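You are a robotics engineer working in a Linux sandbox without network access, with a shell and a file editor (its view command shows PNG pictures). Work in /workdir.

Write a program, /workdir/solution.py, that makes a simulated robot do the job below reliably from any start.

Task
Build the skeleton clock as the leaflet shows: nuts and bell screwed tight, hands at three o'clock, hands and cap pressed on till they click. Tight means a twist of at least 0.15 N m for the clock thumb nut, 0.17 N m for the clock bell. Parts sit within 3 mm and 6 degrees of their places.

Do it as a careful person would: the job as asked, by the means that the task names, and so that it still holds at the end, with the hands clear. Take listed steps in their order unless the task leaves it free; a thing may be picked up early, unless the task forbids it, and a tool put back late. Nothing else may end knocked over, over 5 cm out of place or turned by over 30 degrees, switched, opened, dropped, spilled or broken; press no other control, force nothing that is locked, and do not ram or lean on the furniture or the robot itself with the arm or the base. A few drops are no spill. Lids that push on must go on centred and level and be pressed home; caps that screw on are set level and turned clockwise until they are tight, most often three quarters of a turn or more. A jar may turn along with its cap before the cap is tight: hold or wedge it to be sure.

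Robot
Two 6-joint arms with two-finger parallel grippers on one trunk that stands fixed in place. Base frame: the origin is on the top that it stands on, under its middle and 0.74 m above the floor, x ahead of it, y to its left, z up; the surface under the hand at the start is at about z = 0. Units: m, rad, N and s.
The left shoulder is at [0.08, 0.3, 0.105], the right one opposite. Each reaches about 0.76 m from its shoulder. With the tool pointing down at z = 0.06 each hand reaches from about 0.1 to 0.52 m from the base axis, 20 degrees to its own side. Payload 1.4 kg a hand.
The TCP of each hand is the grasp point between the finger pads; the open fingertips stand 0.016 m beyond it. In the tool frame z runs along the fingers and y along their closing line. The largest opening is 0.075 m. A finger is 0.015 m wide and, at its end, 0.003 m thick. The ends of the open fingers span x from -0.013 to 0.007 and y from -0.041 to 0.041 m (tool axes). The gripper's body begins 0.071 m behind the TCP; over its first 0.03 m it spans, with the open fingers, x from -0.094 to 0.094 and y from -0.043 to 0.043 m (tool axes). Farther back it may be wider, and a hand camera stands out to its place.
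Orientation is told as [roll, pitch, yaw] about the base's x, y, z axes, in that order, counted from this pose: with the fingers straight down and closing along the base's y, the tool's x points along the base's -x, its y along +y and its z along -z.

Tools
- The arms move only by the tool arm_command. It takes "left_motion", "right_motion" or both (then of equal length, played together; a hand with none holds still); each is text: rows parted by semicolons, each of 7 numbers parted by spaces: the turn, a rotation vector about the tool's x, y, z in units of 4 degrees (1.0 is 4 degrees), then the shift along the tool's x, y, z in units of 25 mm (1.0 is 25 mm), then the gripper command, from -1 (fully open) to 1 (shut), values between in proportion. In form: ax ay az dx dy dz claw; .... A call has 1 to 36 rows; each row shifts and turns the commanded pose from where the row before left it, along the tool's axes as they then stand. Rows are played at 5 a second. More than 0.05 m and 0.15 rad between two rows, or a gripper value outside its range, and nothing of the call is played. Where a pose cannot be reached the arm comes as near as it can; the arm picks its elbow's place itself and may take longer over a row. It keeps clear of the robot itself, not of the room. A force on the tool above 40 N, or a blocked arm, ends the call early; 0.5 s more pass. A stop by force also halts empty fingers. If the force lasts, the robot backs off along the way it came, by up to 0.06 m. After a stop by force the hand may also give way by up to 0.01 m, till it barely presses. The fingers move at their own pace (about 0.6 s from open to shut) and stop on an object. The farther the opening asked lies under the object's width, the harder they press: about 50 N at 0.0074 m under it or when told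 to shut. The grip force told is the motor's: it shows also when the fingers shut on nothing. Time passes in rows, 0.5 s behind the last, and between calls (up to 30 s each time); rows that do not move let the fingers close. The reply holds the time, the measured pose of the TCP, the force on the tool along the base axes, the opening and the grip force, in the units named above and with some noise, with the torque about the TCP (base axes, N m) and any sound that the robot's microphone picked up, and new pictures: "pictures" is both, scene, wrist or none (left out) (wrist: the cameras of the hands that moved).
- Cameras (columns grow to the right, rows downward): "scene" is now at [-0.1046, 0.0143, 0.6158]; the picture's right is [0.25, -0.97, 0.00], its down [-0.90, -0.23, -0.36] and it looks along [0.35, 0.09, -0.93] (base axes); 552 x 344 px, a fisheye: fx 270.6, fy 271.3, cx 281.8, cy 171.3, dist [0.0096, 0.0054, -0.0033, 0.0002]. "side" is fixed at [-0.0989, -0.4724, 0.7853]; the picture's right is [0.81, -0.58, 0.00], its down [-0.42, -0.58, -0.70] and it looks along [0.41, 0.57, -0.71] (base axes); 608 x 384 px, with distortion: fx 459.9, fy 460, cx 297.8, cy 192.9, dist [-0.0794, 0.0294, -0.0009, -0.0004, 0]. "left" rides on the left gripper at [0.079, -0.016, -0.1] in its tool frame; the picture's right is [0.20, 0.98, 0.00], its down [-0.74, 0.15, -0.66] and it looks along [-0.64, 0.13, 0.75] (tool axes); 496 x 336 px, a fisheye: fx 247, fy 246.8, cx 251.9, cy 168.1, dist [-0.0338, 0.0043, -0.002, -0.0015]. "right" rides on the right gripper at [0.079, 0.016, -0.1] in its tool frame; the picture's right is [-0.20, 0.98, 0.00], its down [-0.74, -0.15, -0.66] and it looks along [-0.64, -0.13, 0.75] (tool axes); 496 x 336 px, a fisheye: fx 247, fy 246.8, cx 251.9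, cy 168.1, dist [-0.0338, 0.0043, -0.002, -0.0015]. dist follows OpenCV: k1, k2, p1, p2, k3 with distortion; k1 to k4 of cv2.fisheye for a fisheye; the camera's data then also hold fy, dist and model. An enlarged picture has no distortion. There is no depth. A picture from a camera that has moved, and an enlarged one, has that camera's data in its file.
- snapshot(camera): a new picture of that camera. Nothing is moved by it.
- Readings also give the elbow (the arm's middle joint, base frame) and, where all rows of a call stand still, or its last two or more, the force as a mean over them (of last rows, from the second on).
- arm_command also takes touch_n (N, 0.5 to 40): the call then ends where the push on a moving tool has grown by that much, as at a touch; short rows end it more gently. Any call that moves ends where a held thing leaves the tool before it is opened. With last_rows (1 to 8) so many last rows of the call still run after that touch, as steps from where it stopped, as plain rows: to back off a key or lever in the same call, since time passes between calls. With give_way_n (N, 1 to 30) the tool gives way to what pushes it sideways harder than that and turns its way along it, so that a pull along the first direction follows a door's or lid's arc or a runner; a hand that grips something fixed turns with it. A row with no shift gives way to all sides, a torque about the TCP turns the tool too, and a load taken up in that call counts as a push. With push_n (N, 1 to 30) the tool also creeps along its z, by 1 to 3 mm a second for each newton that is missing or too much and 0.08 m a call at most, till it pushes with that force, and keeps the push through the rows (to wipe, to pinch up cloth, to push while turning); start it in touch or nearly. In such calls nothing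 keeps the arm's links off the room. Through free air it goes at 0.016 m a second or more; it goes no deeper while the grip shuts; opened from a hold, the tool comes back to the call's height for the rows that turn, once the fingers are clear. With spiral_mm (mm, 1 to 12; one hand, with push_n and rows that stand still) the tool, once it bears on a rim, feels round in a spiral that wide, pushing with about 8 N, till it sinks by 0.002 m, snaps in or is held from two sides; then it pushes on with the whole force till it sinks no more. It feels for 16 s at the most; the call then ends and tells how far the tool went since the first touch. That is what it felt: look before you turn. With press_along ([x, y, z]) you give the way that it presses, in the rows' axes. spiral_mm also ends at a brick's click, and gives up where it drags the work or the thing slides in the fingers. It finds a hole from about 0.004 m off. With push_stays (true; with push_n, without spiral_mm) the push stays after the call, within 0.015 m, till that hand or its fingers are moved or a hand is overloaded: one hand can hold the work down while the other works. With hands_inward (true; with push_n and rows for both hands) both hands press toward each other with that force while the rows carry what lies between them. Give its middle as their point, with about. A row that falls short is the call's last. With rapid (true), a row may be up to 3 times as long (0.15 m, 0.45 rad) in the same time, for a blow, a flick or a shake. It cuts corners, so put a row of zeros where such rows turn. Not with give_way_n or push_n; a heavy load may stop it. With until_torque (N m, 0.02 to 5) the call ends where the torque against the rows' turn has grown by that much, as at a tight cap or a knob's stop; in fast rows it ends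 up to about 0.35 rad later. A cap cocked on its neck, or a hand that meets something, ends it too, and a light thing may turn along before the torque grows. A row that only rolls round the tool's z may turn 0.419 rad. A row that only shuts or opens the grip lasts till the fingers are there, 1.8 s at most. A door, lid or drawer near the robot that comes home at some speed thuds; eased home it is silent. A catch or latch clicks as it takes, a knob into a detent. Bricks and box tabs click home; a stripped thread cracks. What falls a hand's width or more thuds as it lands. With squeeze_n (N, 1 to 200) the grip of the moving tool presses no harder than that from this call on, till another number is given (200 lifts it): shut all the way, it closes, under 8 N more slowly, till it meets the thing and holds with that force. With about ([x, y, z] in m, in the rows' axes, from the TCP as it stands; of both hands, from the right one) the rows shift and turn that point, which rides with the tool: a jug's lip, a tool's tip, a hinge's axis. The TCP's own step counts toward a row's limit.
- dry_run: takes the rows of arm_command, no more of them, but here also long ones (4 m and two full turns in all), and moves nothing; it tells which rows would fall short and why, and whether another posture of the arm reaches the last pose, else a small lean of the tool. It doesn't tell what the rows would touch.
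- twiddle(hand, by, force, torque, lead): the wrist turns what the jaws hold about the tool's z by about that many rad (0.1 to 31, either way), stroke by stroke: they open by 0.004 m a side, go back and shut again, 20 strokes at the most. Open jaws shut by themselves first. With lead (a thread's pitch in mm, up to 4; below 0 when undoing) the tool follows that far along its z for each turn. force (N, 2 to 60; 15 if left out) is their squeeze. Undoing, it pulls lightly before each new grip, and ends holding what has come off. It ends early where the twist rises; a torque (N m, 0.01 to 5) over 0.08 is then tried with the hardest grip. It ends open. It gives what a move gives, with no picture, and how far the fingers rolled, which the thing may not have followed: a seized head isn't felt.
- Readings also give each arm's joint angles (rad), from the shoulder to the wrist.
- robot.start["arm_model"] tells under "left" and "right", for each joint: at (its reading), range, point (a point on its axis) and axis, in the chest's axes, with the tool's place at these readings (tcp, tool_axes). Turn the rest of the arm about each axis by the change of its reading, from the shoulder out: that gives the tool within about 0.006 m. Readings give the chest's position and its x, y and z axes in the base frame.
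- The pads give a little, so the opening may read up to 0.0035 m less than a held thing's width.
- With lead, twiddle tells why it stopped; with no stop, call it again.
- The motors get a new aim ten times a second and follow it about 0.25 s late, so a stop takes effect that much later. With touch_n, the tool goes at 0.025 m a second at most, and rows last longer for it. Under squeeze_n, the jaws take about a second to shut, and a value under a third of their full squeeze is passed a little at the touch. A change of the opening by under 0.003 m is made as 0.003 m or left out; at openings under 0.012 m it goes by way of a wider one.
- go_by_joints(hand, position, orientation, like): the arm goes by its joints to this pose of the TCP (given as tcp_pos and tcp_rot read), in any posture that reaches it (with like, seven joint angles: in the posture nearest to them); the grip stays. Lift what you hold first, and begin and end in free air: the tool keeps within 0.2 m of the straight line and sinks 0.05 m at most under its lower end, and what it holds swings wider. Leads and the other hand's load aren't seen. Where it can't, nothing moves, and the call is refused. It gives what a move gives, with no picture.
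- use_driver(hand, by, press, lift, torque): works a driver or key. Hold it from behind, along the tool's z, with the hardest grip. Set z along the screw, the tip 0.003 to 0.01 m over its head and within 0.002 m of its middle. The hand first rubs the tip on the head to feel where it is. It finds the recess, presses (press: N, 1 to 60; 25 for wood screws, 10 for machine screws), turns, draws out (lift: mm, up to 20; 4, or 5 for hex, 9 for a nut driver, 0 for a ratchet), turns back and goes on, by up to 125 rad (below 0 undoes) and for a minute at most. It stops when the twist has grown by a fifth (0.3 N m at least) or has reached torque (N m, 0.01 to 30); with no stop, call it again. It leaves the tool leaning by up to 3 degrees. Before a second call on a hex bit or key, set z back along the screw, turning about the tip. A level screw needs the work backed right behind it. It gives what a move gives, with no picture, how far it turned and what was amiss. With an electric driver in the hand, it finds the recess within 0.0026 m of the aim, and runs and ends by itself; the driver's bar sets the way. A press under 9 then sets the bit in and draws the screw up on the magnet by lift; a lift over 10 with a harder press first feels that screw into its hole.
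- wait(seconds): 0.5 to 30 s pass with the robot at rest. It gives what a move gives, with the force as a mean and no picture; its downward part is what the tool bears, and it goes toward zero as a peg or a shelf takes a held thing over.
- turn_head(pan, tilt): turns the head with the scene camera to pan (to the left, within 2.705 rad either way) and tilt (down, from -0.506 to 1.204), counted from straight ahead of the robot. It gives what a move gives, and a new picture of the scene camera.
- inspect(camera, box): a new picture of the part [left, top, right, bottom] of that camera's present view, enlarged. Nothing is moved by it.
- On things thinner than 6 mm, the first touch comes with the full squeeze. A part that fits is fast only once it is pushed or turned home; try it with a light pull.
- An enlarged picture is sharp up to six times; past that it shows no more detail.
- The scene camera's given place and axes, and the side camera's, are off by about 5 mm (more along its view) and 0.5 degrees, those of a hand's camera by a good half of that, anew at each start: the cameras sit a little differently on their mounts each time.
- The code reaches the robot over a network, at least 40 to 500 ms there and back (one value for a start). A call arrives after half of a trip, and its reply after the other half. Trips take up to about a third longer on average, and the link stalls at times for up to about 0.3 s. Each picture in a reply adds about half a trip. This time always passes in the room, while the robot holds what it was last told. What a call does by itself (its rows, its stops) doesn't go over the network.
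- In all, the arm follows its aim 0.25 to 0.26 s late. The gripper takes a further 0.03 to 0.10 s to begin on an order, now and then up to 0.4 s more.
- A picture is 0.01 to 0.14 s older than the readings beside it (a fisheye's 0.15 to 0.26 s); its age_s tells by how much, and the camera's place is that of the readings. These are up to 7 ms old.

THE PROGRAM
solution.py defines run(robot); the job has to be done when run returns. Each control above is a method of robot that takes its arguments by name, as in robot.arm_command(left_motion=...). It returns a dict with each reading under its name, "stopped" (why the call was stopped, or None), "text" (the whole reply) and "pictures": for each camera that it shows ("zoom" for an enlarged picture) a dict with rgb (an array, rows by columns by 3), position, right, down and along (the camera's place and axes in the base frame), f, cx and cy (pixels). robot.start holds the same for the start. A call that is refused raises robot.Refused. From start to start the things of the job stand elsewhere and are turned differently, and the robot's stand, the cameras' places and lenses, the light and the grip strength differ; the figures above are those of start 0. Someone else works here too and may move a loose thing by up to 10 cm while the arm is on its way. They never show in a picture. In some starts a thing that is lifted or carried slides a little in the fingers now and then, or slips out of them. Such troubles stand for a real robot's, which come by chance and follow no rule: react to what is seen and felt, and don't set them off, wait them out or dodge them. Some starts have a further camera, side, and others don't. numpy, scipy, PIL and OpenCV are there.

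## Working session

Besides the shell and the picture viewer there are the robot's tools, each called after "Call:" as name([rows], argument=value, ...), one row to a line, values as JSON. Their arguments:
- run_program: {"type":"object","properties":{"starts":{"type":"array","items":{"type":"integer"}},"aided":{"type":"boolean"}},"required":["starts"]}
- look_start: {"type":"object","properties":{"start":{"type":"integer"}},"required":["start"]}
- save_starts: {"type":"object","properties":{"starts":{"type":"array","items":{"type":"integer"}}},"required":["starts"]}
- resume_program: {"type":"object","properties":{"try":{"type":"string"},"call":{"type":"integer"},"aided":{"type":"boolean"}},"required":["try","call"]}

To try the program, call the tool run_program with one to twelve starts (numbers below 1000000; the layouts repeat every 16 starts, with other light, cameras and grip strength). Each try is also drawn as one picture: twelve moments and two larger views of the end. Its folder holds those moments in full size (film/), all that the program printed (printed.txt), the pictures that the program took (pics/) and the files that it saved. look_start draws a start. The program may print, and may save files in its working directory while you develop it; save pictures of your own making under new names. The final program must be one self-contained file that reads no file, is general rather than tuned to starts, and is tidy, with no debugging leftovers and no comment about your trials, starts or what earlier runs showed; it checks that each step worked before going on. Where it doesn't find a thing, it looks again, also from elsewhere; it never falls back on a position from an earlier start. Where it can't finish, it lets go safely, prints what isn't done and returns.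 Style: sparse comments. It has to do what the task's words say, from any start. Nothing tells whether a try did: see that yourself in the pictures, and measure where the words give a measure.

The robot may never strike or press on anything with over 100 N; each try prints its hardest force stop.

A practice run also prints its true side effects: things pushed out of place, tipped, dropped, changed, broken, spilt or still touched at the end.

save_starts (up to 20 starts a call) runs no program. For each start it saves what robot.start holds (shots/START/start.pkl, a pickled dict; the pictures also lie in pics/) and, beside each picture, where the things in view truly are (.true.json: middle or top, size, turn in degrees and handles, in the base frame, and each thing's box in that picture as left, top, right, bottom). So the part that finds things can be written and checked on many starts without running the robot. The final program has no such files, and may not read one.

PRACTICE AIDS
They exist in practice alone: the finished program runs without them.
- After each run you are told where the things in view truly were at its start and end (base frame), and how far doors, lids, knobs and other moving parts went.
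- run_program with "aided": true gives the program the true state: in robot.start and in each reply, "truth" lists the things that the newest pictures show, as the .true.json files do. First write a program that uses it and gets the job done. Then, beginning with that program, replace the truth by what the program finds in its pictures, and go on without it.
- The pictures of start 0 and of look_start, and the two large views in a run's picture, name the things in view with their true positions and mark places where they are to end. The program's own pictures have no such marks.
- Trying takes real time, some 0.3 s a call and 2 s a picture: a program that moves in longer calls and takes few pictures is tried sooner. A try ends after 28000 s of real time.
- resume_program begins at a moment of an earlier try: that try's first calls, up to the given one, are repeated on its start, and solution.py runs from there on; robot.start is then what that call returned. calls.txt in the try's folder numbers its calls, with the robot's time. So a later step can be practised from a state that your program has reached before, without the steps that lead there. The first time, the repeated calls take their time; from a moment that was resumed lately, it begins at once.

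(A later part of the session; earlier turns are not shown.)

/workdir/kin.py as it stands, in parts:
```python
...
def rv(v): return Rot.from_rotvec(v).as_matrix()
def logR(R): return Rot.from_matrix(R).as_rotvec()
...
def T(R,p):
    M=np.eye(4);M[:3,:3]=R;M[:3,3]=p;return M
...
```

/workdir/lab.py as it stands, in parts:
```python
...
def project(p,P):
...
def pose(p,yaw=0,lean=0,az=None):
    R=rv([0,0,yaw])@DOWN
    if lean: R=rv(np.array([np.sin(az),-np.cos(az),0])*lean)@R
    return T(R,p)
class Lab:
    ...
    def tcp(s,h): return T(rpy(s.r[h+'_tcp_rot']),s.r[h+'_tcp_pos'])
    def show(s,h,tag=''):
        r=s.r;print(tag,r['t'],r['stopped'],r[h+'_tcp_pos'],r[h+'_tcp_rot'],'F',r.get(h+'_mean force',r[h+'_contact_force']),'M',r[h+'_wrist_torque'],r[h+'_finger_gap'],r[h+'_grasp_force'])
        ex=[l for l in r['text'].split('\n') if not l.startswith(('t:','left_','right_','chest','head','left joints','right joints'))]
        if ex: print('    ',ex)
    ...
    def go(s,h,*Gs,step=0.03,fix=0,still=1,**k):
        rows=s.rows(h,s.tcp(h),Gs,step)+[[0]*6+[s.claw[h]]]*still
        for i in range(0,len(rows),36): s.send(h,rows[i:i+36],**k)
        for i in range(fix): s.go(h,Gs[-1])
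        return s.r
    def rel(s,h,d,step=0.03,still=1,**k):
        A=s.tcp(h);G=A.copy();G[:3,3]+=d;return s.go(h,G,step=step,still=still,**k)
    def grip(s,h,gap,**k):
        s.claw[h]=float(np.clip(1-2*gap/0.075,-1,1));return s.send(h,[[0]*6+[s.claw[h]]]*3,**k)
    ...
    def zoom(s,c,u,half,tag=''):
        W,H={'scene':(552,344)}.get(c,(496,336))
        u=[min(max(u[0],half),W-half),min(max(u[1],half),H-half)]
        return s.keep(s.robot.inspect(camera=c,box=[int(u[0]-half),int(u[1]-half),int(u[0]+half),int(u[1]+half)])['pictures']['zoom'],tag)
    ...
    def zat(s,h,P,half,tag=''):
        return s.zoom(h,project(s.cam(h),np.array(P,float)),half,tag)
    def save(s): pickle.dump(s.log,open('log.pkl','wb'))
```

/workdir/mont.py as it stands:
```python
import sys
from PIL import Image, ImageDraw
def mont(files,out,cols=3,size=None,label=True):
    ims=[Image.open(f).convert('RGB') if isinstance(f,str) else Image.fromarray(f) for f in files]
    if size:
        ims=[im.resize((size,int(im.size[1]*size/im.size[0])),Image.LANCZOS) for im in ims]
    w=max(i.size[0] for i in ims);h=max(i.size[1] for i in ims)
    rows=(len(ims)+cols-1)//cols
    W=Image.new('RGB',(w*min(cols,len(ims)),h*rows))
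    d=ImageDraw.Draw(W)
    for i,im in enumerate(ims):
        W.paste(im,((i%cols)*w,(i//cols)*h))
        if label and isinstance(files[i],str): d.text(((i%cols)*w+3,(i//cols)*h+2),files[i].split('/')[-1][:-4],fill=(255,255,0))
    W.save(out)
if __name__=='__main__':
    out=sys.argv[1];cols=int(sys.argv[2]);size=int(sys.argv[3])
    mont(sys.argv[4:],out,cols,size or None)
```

```bash
cd /workdir; cat > solution.py <<'E'
import sys; sys.path.insert(0,'/workdir')
from lab import *
def run(robot):
    L=Lab(robot)
    def look(h,P,half,tag,views=((0.0,0.075),(-0.075,0.06))):
        P=np.array(P,float);b=np.array([0.06,0.3 if h=='left' else -0.3]);az=np.arctan2(P[1]-b[1],P[0]-b[0])
        for back,z in views:
            p=[P[0]+back*np.cos(az),P[1]+back*np.sin(az),z+0.02]
            A=L.tcp(h);A[2,3]=0.12;G=pose(p,az);U=G.copy();U[2,3]=0.12
            L.go(h,A,U,G)
            Q=P+[-0.008*np.cos(az),-0.008*np.sin(az),0]
            L.zat(h,Q,half,tag)
    h='left'
    look(h,[0.433,0.533,0.008],70,'barrel')
    look(h,[0.313,0.51,0.019],64,'copper')
    look(h,[0.301,0.44,0.032],60,'pillar')
    look(h,[0.357,0.374,0.031],64,'anchor')
    look(h,[0.487,0.342,0.021],56,'escape')
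    look(h,[0.451,0.261,0.017],70,'brass')
    look(h,[0.545,0.455,0.02],70,'bell',views=((-0.06,0.075),))
    L.go(h,pose([0.3,0.3,0.14]))
    h='right'
    L.go(h,pose([0.35,-0.2,0.13],0.3))
    look(h,[0.255,-0.058,0.007],44,'nut',views=((0,0.04),(-0.06,0.03)))
    look(h,[0.217,-0.106,0.005],50,'hour',views=((0,0.04),(-0.06,0.03)))
    look(h,[0.30,-0.15,0.005],60,'minute',views=((0,0.04),(-0.06,0.03)))
    look(h,[0.42,-0.238,0.015],100,'face',views=((-0.06,0.05),))
    look(h,[0.38,-0.05,0.015],160,'plate',views=((0,0.1),(-0.08,0.06)))
    L.save()
E
```

```text
(no output)
```

Call:
run_program(starts=[0])

```text
start 0: the program ran to its end; ended at 73 s after 46 calls; force stops 0; side effects: none; picture: runs/006_start0/film.png
truly, at the start (base frame, m): spring barrel middle [0.433, 0.533, 0.008], turned -98.0 degrees; large brass wheel middle [0.451, 0.261, 0.017], turned -78.0 degrees; copper wheel middle [0.313, 0.51, 0.019], turned 5.0 degrees; steel escape wheel middle [0.487, 0.342, 0.021], turned 39.0 degrees; blue anchor middle [0.357, 0.374, 0.031], turned -57.0 degrees; clock pillar middle [0.568, 0.379, 0.022], turned -91.0 degrees; clock pillar middle [0.123, 0.189, 0.022], turned -168.0 degrees; clock pillar middle [0.301, 0.44, 0.032], turned 16.0 degrees; clock pillar middle [0.325, 0.243, 0.022], turned 53.0 degrees; front plate middle [0.399, -0.049, 0.014], turned -88.0 degrees; enamel clock face middle [0.44, -0.238, 0.015], turned -83.0 degrees; clock thumb nut middle [0.234, -0.008, 0.007], turned -46.0 degrees; clock thumb nut middle [0.255, -0.058, 0.007], turned -97.0 degrees; clock thumb nut middle [0.149, -0.14, 0.007], turned 91.0 degrees; clock thumb nut middle [0.196, -0.174, 0.007], turned 27.0 degrees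; short hour hand middle [0.217, -0.106, 0.005], turned -90.0 degrees
truly, at the end (base frame, m): spring barrel middle [0.433, 0.533, 0.008], turned -98.0 degrees; large brass wheel middle [0.451, 0.261, 0.017], turned -78.0 degrees; copper wheel middle [0.313, 0.51, 0.019], turned 5.0 degrees; steel escape wheel middle [0.487, 0.342, 0.021], turned 39.0 degrees; blue anchor middle [0.357, 0.374, 0.031], turned -57.0 degrees; clock pillar middle [0.568, 0.379, 0.022], turned -91.0 degrees; clock pillar middle [0.123, 0.189, 0.022], turned -168.0 degrees; clock pillar middle [0.301, 0.44, 0.032], turned 16.0 degrees; clock pillar middle [0.325, 0.243, 0.022], turned 53.0 degrees; front plate middle [0.399, -0.049, 0.014], turned -88.0 degrees; enamel clock face middle [0.44, -0.238, 0.015], turned -83.0 degrees; clock thumb nut middle [0.234, -0.008, 0.007], turned -46.0 degrees; clock thumb nut middle [0.255, -0.058, 0.007], turned -97.0 degrees; clock thumb nut middle [0.149, -0.14, 0.007], turned 91.0 degrees; clock thumb nut middle [0.196, -0.174, 0.007], turned 27.0 degrees; short hour hand middle [0.217, -0.106, 0.005], turned -90.0 degrees
```

```bash
cd /workdir; P=$(ls -d runs/* | tail -1)/pics; python3 mont.py v/a.png 4 0 $(ls $P/*zoom.png | head -12); python3 mont.py v/b.png 4 0 $(ls $P/*zoom.png | tail -n +13)
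```

```text
(no output)
```

View /workdir/v/a.png

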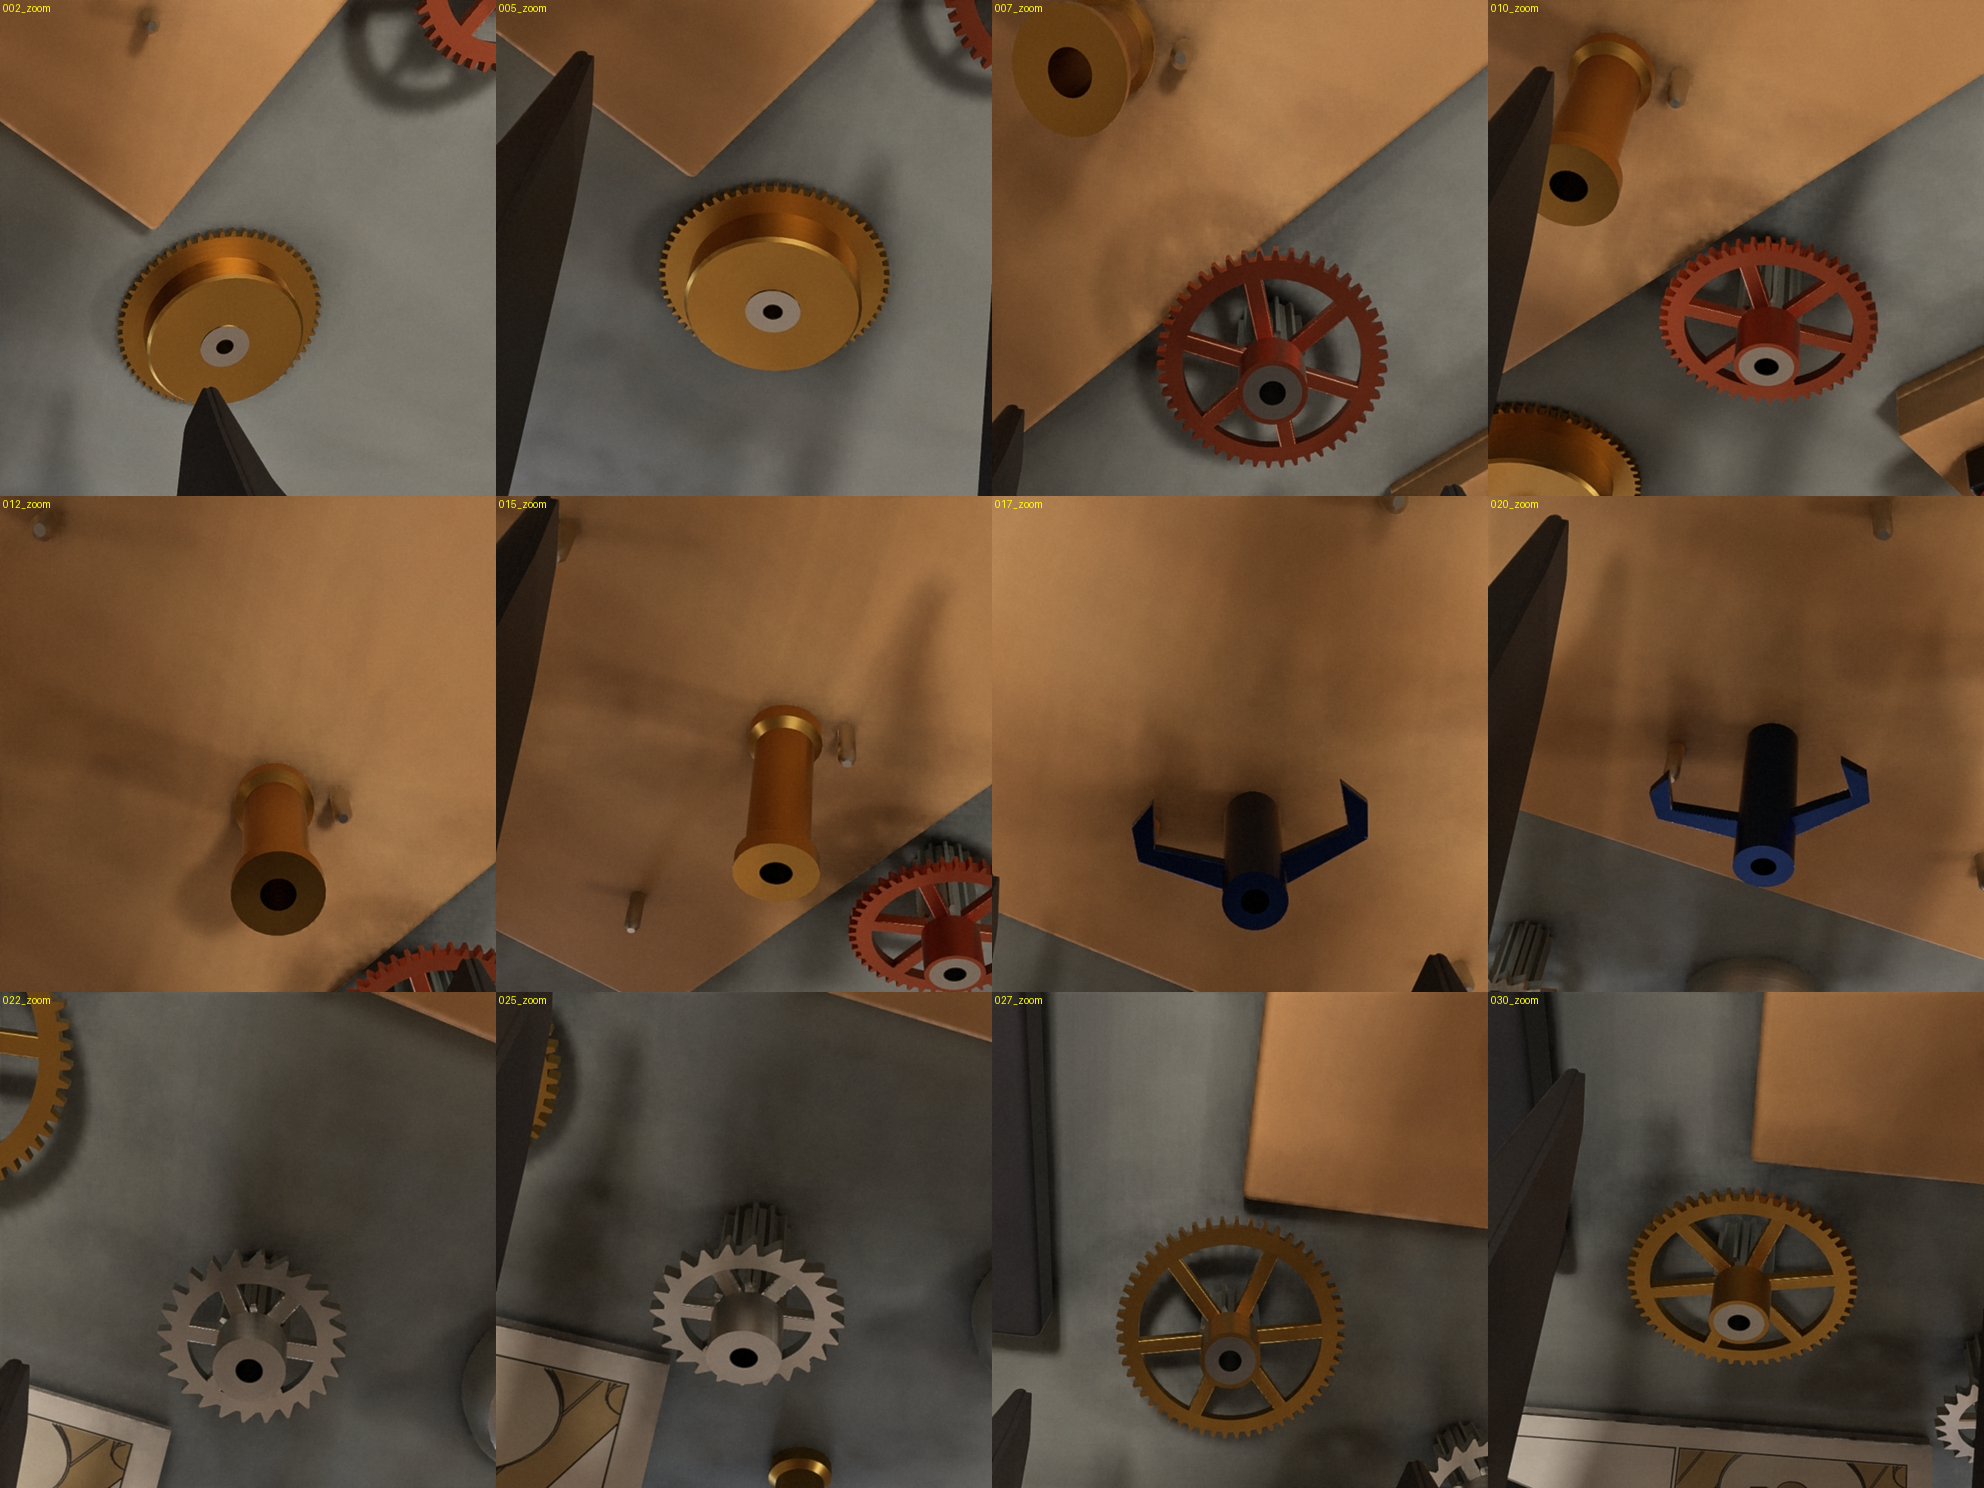

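View /workdir/v/b.png

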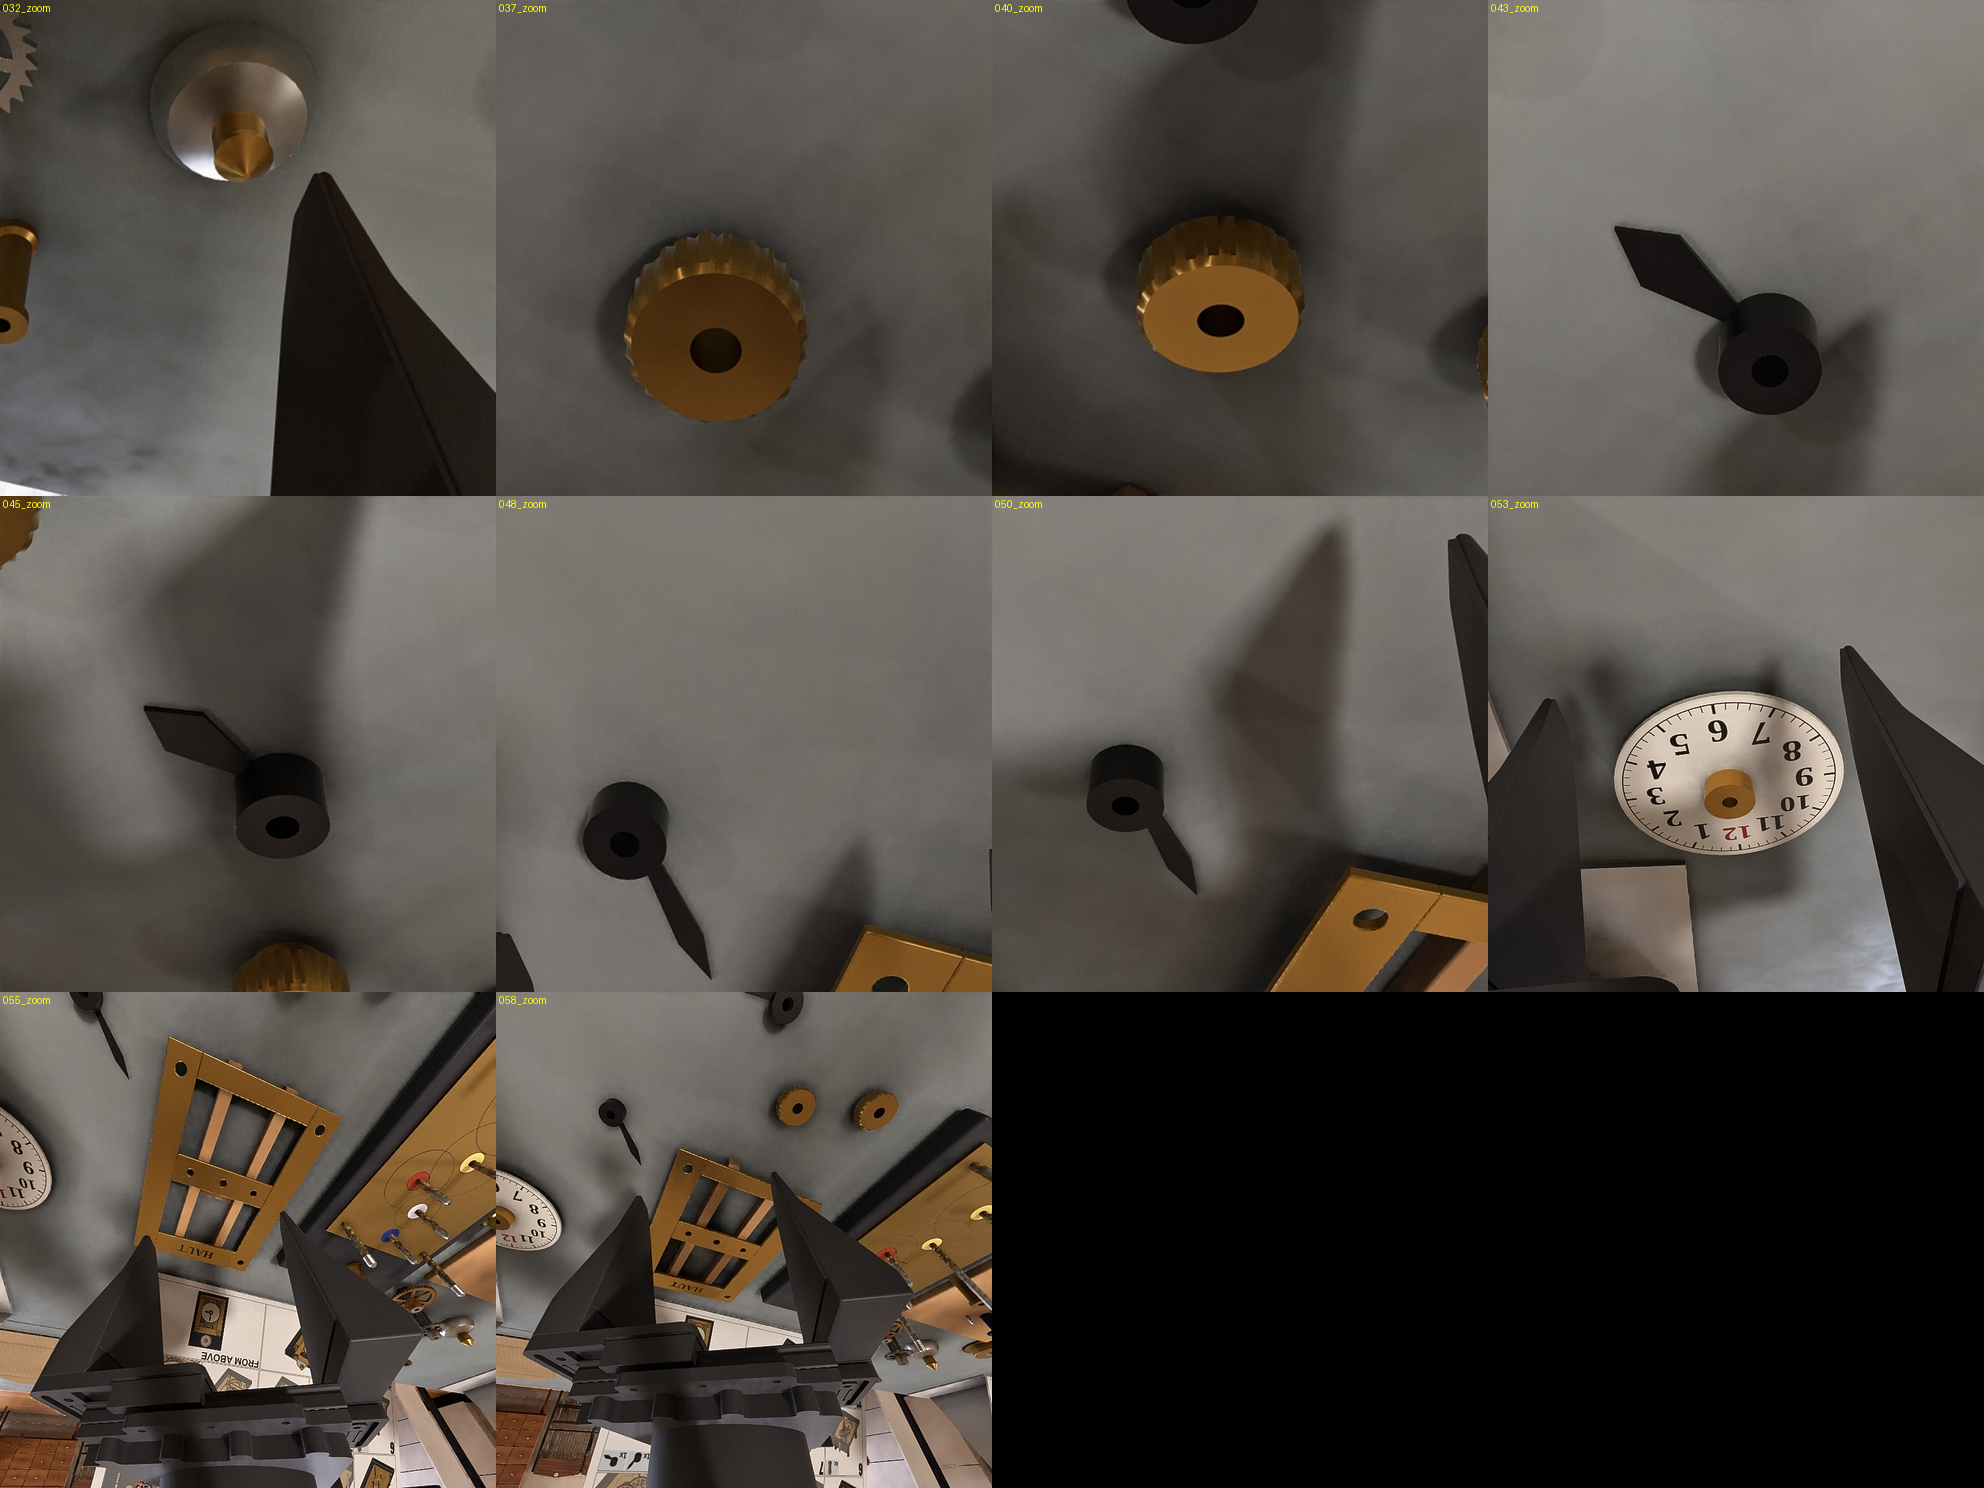

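```bash
cd /workdir
cat > vis0.py <<'E'
import numpy as np, cv2, pickle
from kin import *
from scipy.optimize import least_squares
np.set_printoptions(precision=2,suppress=True,linewidth=200)
class Pic:
    def __init__(s,p):
        s.rgb=p['rgb'];s.img=cv2.GaussianBlur(p['rgb'].astype(np.float32),(0,0),0.7)
        s.f=p['f'];s.c=np.array([p['cx'],p['cy']])
        u,_,v=np.linalg.svd(np.array([p['right'],p['down'],p['along']]).T)
        s.C=T(u@v,p['position'])
    def px(s,Pc): return s.c+s.f*Pc[...,:2]/Pc[...,2:]
def ap(M,P): return P@M[:3,:3].T+M[:3,3]
inv=np.linalg.inv
def circle(x,y,z,r,n=48,kind=0):
    a=(np.arange(n)+.5)*2*np.pi/n
    return np.c_[x+r*np.cos(a),y+r*np.sin(a),np.full(n,z),-np.sin(a),np.cos(a),np.zeros(n),np.full(n,kind)]
def seg(a,b,n=20,kind=0):
    a=np.array(a,float);b=np.array(b,float);t=(np.arange(n)+.5)/n
    return np.c_[a+(b-a)*t[:,None],np.tile((b-a)/np.linalg.norm(b-a),(n,1)),np.full(n,kind)]
def sides(x,y,r,z0,z1,eye,n=10):
    d=np.array([eye[0]-x,eye[1]-y]);D=np.linalg.norm(d);a=np.arctan2(d[1],d[0]);b=np.arccos(min(1,r/max(D,1e-9)))
    return np.vstack([seg([x+r*np.cos(a+k*b),y+r*np.sin(a+k*b),z0],[x+r*np.cos(a+k*b),y+r*np.sin(a+k*b),z1],n) for k in(1,-1)])
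def hidden(P,eye,solids):
    hid=np.zeros(len(P),bool);d=eye-P
    for x,y,r,z0,z1 in solids:
        t0=np.maximum((z0+.15-P[:,2])/d[:,2],0);t1=np.minimum((z1-.15-P[:,2])/d[:,2],1)
        q=P[:,:2]-[x,y];t=np.clip(-(q*d[:,:2]).sum(1)/((d[:,:2]**2).sum(1)+1e-9),t0,np.maximum(t0,t1))
        hid|=(t1>t0)&(np.linalg.norm(q+t[:,None]*d[:,:2],axis=1)<r-.03)
    return hid
def search(pic,u,nrm,kind,R):
    k=np.arange(-R-3,R+3.01,.5)
    g=(u[:,None]+nrm[:,None]*k[None,:,None]).astype(np.float32)
    tg=np.c_[-nrm[:,1],nrm[:,0]][:,None].astype(np.float32)
    v=sum(cv2.remap(pic.img,g+o*tg-.5+OFF,None,cv2.INTER_LINEAR,borderMode=cv2.BORDER_REPLICATE) for o in(-1,0,1))/3
    e=np.linalg.norm(v[:,7:-5]-v[:,5:-7],axis=2)
    l=(v[:,2:-10]+v[:,10:-2]-2*v[:,6:-6]).mean(2)
    e=np.where(kind[:,None]==1,l,e);k=k[6:-6]
    pk=(e[:,1:-1]>=e[:,:-2])&(e[:,1:-1]>e[:,2:])
    sc=np.where(pk,e[:,1:-1]*np.exp(-.5*(k[1:-1]/(.7*R))**2),0);i=sc.argmax(1)+1;n=np.arange(len(u))
    a,b,c=e[n,i-1],e[n,i],e[n,i+1]
    off=k[i]+.25*(a-c)/(a-2*b+c-1e-9)
    H,W=pic.img.shape[:2]
    ok=(sc.max(1)>2.5)&(u[:,0]>3)&(u[:,0]<W-3)&(u[:,1]>3)&(u[:,1]<H-3)
    return off,ok,b
OFF=.5
def step(M,x): return M@T(rv(x[:3]),x[3:])
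def bundle(pics,Ms,model,par,free,Rs=(8,5,3,2,2),prior=None,fixpose=False):
    """Ms: object->camera, mm. model(par,eye)->(rows,solids)"""
    par=dict(par);Ms=list(Ms);M0=list(Ms)
    for R in Rs:
        obs=[]
        for p,M in zip(pics,Ms):
            eye=inv(M)[:3,3];E,S=model(par,eye);Pc=ap(M,E[:,:3]);u=p.px(Pc)
            t=p.px(ap(M,E[:,:3]+.01*E[:,3:6]))-u;t/=np.linalg.norm(t,axis=1)[:,None];nrm=np.c_[-t[:,1],t[:,0]]
            off,ok,b=search(p,u,nrm,E[:,6],R);ok&=~hidden(E[:,:3],eye,S)&(Pc[:,2]>20)
            obs.append((eye,ok,nrm[ok],(u*nrm).sum(1)[ok]+off[ok]))
        def res(x):
            q=dict(par);q.update({k:par[k]+x[i] for i,k in enumerate(free)});r=[]
            for i,(p,M,(eye,ok,nrm,d)) in enumerate(zip(pics,Ms,obs)):
                N=step(M,x[len(free)+6*i:][:6]*[.01,.01,.01,1,1,1])
                r.append((p.px(ap(N,model(q,eye)[0][ok,:3]))*nrm).sum(1)-d)
                if prior is not None:
                    D=inv(M0[i])@N;r.append(np.r_[logR(D[:3,:3]),D[:3,3]]/prior*.3)
            return np.concatenate(r+[x*.01])
        s=least_squares(res,np.zeros(len(free)+6*len(pics)),loss='cauchy',f_scale=R/5,max_nfev=12)
        for i,k in enumerate(free): par[k]+=s.x[i]
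        Ms=[step(M,s.x[len(free)+6*i:][:6]*[.01,.01,.01,1,1,1]) for i,M in enumerate(Ms)]
    print('median res',np.median(np.abs(s.fun)).round(3))
    return Ms,par
def draw(pic,M,model,par,k=2):
    im=cv2.resize(pic.rgb,None,fx=k,fy=k,interpolation=cv2.INTER_CUBIC)
    eye=inv(M)[:3,3];E,S=model(par,eye);u=(pic.px(ap(M,E[:,:3]))+OFF)*k-.5
    for q in u[~hidden(E[:,:3],eye,S)]:
        if np.abs(q).max()<5000: cv2.circle(im,(int(q[0]*16),int(q[1]*16)),14,(0,255,0),-1,cv2.LINE_AA,4)
    return im
def mm(M): M=M.copy();M[:3,3]*=1000;return M
E
cat > ba2.py <<'E'
from vis0 import *
from mont import mont
log=pickle.load(open('runs/005_start0/log.pkl','rb'))
Z=[e for e in log if 'model' not in e['pic']][:7]
X,B=pickle.load(open('ba1.pkl','rb'))
pics=[Pic(e['pic']) for e in Z]
Ms=[]
for p,x in zip(pics,X):
    C=p.C.copy();C[:3,:3]=rv(x[:3])@C[:3,:3];C[:3,3]+=x[3:];Ms.append(mm(inv(C)@B))
par=dict(bu=-43.4,ru=28.3,rv=-28,wu=50,au=81.3,rd=7.5,Rb=32,Rc=29,Rr=25,Rw=18,p0=-78,p1=101,pw=66,s0=-67,s1=86,sv=55,rs=3,rp=2.4,hs=57,bell=132,rb=6.5,k0=-88,k1=165,kw=81,kz=-4)
def model(q,eye):
    pins=[(q['bu'],0,16),(0,0,86),(q['ru'],q['rv'],34),(q['wu'],0,38),(q['au'],0,38)]
    studs=[(a,b*q['sv']) for a in(q['s0'],q['s1']) for b in(1,-1)]
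    E=[circle(x,y,0.1,q['rd'],32) for x,y,h in pins]
    E+=[circle(x,y,0,q[k],72,1) for (x,y,h),k in zip(pins,['Rb','Rc','Rr','Rw'])]
    c=[(q['p0'],-q['pw'],0),(q['p1'],-q['pw'],0),(q['p1'],q['pw'],0),(q['p0'],q['pw'],0)]
    E+=[seg(c[i],c[i-1],30) for i in range(4)]
    E+=[sides(x,y,q['rp'],2,h-2,eye,int(h/3)) for x,y,h in pins]
    E+=[sides(x,y,q['rs'],2,52,eye,16) for x,y in studs]
    E+=[sides(q['bell'],0,q['rb'],4,32,eye)]
    S=[(x,y,2.4,0,h+2) for x,y,h in pins]+[(x,y,3,0,57) for x,y in studs]
    return np.vstack(E),S
free=[k for k in par if k not in('hs','k0','k1','kw','kz','pw')]
Ms,par=bundle(pics,Ms,model,par,free,Rs=(8,5,4,3,2))
print({k:round(float(v),2) for k,v in par.items()})
pickle.dump((Ms,par),open('ba2.pkl','wb'))
mont([draw(p,M,model,par) for p,M in zip(pics,Ms)][3:5],'v/a.png',2)
Bs=[mm(p.C)@M for p,M in zip(pics,Ms)]
for b in Bs: print(b[:3,3],np.degrees(logR(b[:3,:3])))
E
time python3 ba2.py
```

```text
median res 0.097
{'bu': -42.65, 'ru': 27.44, 'rv': -27.31, 'wu': 48.67, 'au': 79.09, 'rd': 8.06, 'Rb': 33.86, 'Rc': 29.9, 'Rr': 25.84, 'Rw': 19.31, 'p0': -78.05, 'p1': 98.26, 'pw': 66.0, 's0': -65.05, 's1': 85.36, 'sv': 55.17, 'rs': 2.76, 'rp': 2.48, 'hs': 57.0, 'bell': 130.18, 'rb': 5.88, 'k0': -88.0, 'k1': 165.0, 'kw': 81.0, 'kz': -4.0}
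[303.16 124.12  22.69] [-0.7  -3.   -0.37]
[302.08 120.14  25.43] [-1.32 -2.8  -0.52]
[300.71 120.42  25.51] [-1.25 -2.85 -0.42]
[304.57 125.67  23.82] [-0.59 -3.18 -0.36]
[300.81 124.24  20.06] [-0.58 -3.01 -0.78]
[301.36 120.63  26.81] [-1.12 -2.98 -0.63]
[292.5  124.66  27.26] [-0.16  0.1   0.09]
real	0m26.817s
user	0m27.291s
sys	0m0.264s
```

View /workdir/v/a.png

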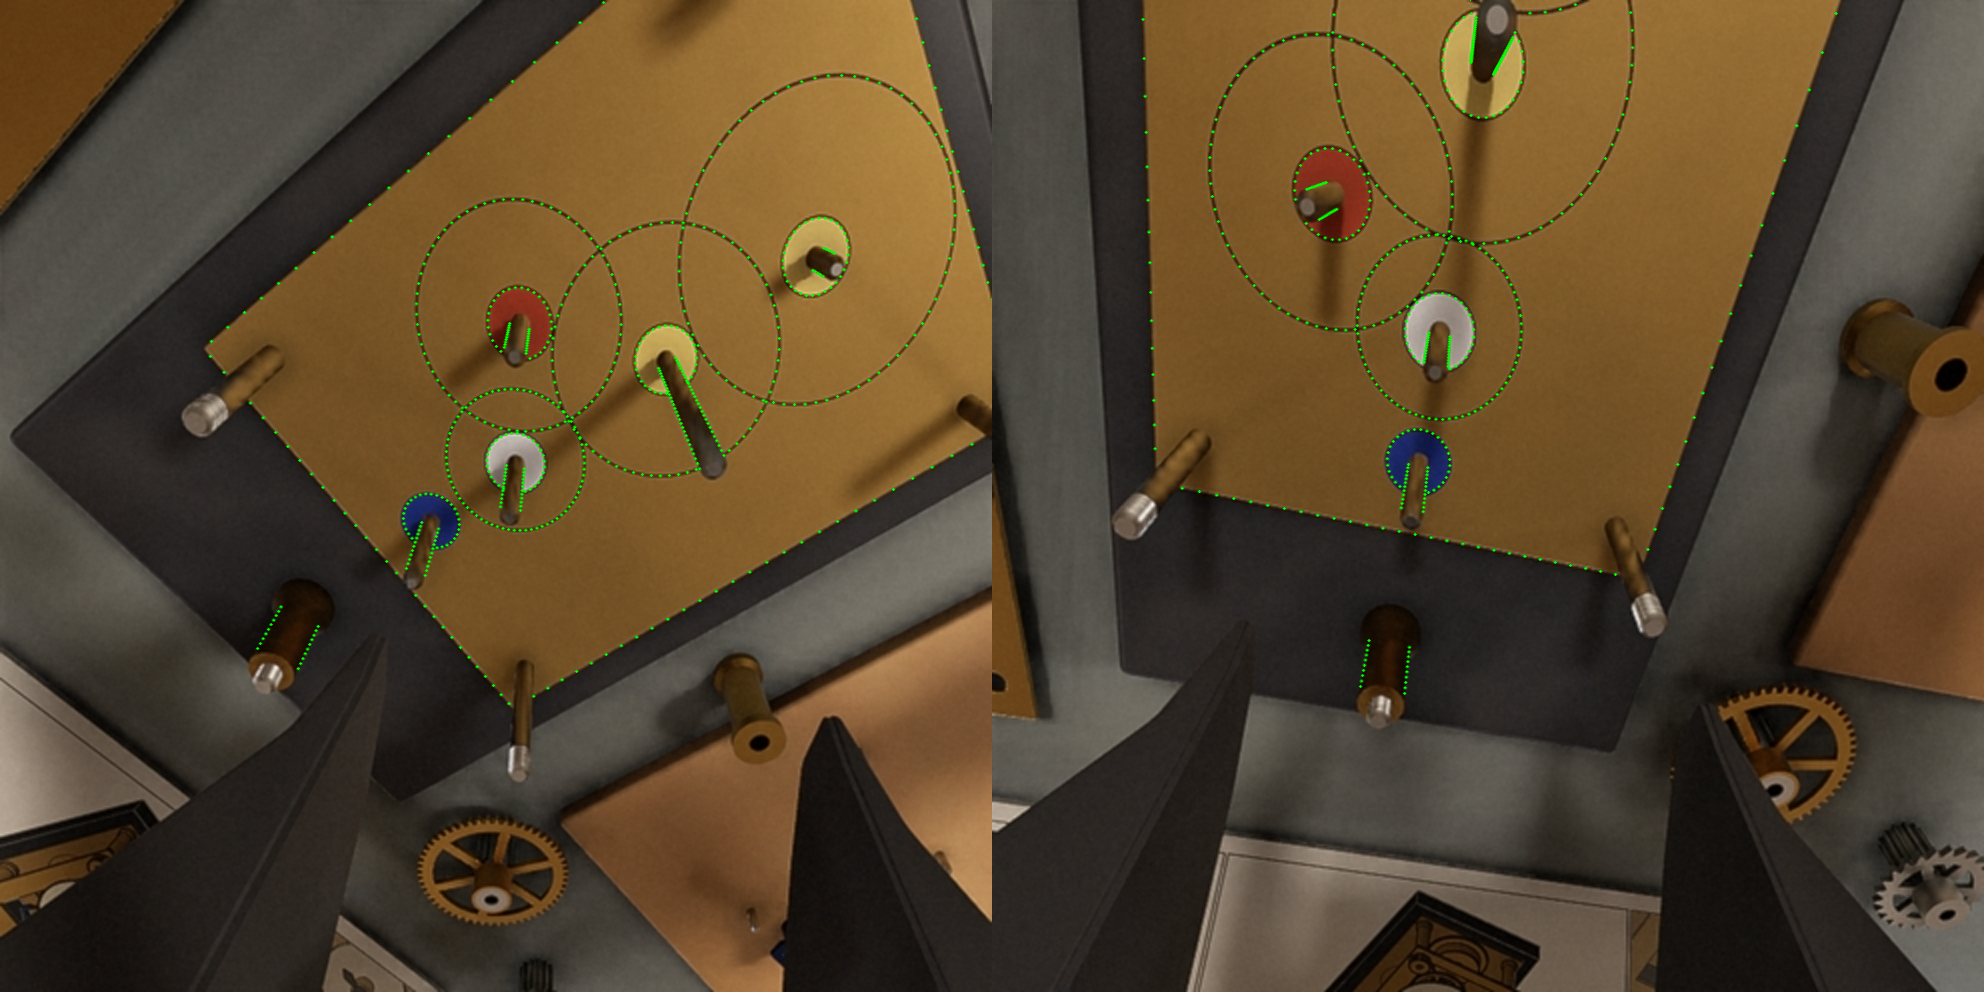

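```bash
cd /workdir
cat > solution.py <<'E'
import sys; sys.path.insert(0,'/workdir')
from lab import *
def run(robot):
    L=Lab(robot);h='left';rng=np.random.default_rng(0)
    L.go(h,pose([0.3,0.3,0.16]))
    for i in range(36):
        yaw=rng.uniform(-1.8,0.9);lean=rng.uniform(0,0.5)*(i%2);az=rng.uniform(-1.5,0.3)
        G=pose([0.33+rng.uniform(-.07,.04),0.125+rng.uniform(-.06,.08),rng.uniform(.135,.16)+lean*0.1],yaw,lean,az)
        L.go(h,G);L.zat(h,[0.31,0.125,0.02],120,'base')
        if i%4==0:
            for d in ([.003,0,0],[-.003,0,0],[0,.003,0],[0,-.003,0]):
                L.rel(h,d);L.zat(h,[0.31,0.125,0.02],120,'small')
    L.go(h,pose([0.25,0.3,0.16]))
    for g in(0.075,0.04,0.016,0.0):
        L.grip(h,g);L.zoom(h,(252,150),70 if g<0.05 else 110,'fing')
    L.r=robot.turn_head(pan=0.2,tilt=0.7);p=L.r['pictures']['scene']
    z=np.array([0.25,-0.97,0]);z/=np.linalg.norm(z);P=np.array([0.22,0.08,0.36]);v=P-p['position'];v-=z*(v@z);v/=np.linalg.norm(v)
    L.go(h,pose([0.25,0.25,0.3],0,0.8,-0.6))
    for x in (np.cross(v,z),-v):
        x=x*np.sign(x[2])
        G=T(np.array([x,np.cross(z,x),z]).T,P);L.go(h,G,fix=1);L.show(h)
        for g in(0.0,0.02,0.075):
            L.grip(h,g);L.zoom('scene',project(p,P-z*0.02),46,'ext')
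    L.save()
E
```

```text
(no output)
```

Call:
run_program(starts=[0])

```text
start 0: the program ran to its end; ended at 236 s after 172 calls; force stops 0; side effects: none; picture: runs/007_start0/film.png
truly, at the start (base frame, m): spring barrel middle [0.433, 0.533, 0.008], turned -98.0 degrees; large brass wheel middle [0.451, 0.261, 0.017], turned -78.0 degrees; copper wheel middle [0.313, 0.51, 0.019], turned 5.0 degrees; steel escape wheel middle [0.487, 0.342, 0.021], turned 39.0 degrees; blue anchor middle [0.357, 0.374, 0.031], turned -57.0 degrees; clock pillar middle [0.568, 0.379, 0.022], turned -91.0 degrees; clock pillar middle [0.123, 0.189, 0.022], turned -168.0 degrees; clock pillar middle [0.301, 0.44, 0.032], turned 16.0 degrees; clock pillar middle [0.325, 0.243, 0.022], turned 53.0 degrees; front plate middle [0.399, -0.049, 0.014], turned -88.0 degrees; enamel clock face middle [0.44, -0.238, 0.015], turned -83.0 degrees; clock thumb nut middle [0.234, -0.008, 0.007], turned -46.0 degrees; clock thumb nut middle [0.255, -0.058, 0.007], turned -97.0 degrees; clock thumb nut middle [0.149, -0.14, 0.007], turned 91.0 degrees; clock thumb nut middle [0.196, -0.174, 0.007], turned 27.0 degrees; short hour hand middle [0.217, -0.106, 0.005], turned -90.0 degrees
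truly, at the end (base frame, m): spring barrel middle [0.433, 0.533, 0.008], turned -98.0 degrees; large brass wheel middle [0.451, 0.261, 0.017], turned -78.0 degrees; copper wheel middle [0.313, 0.51, 0.019], turned 5.0 degrees; steel escape wheel middle [0.487, 0.342, 0.021], turned 39.0 degrees; blue anchor middle [0.357, 0.374, 0.031], turned -57.0 degrees; clock pillar middle [0.568, 0.379, 0.022], turned -91.0 degrees; clock pillar middle [0.123, 0.189, 0.022], turned -168.0 degrees; clock pillar middle [0.301, 0.44, 0.032], turned 16.0 degrees; clock pillar middle [0.325, 0.243, 0.022], turned 53.0 degrees; front plate middle [0.399, -0.049, 0.014], turned -88.0 degrees; enamel clock face middle [0.44, -0.238, 0.015], turned -83.0 degrees; clock thumb nut middle [0.234, -0.008, 0.007], turned -46.0 degrees; clock thumb nut middle [0.255, -0.058, 0.007], turned -97.0 degrees; clock thumb nut middle [0.149, -0.14, 0.007], turned 91.0 degrees; clock thumb nut middle [0.196, -0.174, 0.007], turned 27.0 degrees; short hour hand middle [0.217, -0.106, 0.005], turned -90.0 degrees
 218.0 None [0.2487, 0.2338, 0.304] [-0.614, -0.394, 0.33] F [-0.5, 1.2, -0.8] M [0.12, -0.05, -0.03] 0.0 38.6
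     ['left hand out of reach, approached as far as the arm can: row 1 (row 1: joint 4 at its end (1 is at the shoulder); short by 0.006 m and 0.087 rad)']
 227.5 None [0.2467, 0.2138, 0.3081] [-0.726, -0.269, 0.389] F [-1.5, -0.1, -1.2] M [0.08, -0.05, -0.01] 0.075 0.0
     ['left hand out of reach, approached as far as the arm can: row 2 (row 2: joint 4 at its end (1 is at the shoulder); short by 0.013 m and 0.122 rad)']
```

```bash
cd /workdir; P=$(ls -d runs/* | tail -1)/pics; python3 mont.py v/a.png 3 0 $(ls $P/*zoom.png | tail -6); python3 mont.py v/b.png 4 0 $(ls $P/*zoom.png | tail -10 | head -4)
```

```text
(no output)
```

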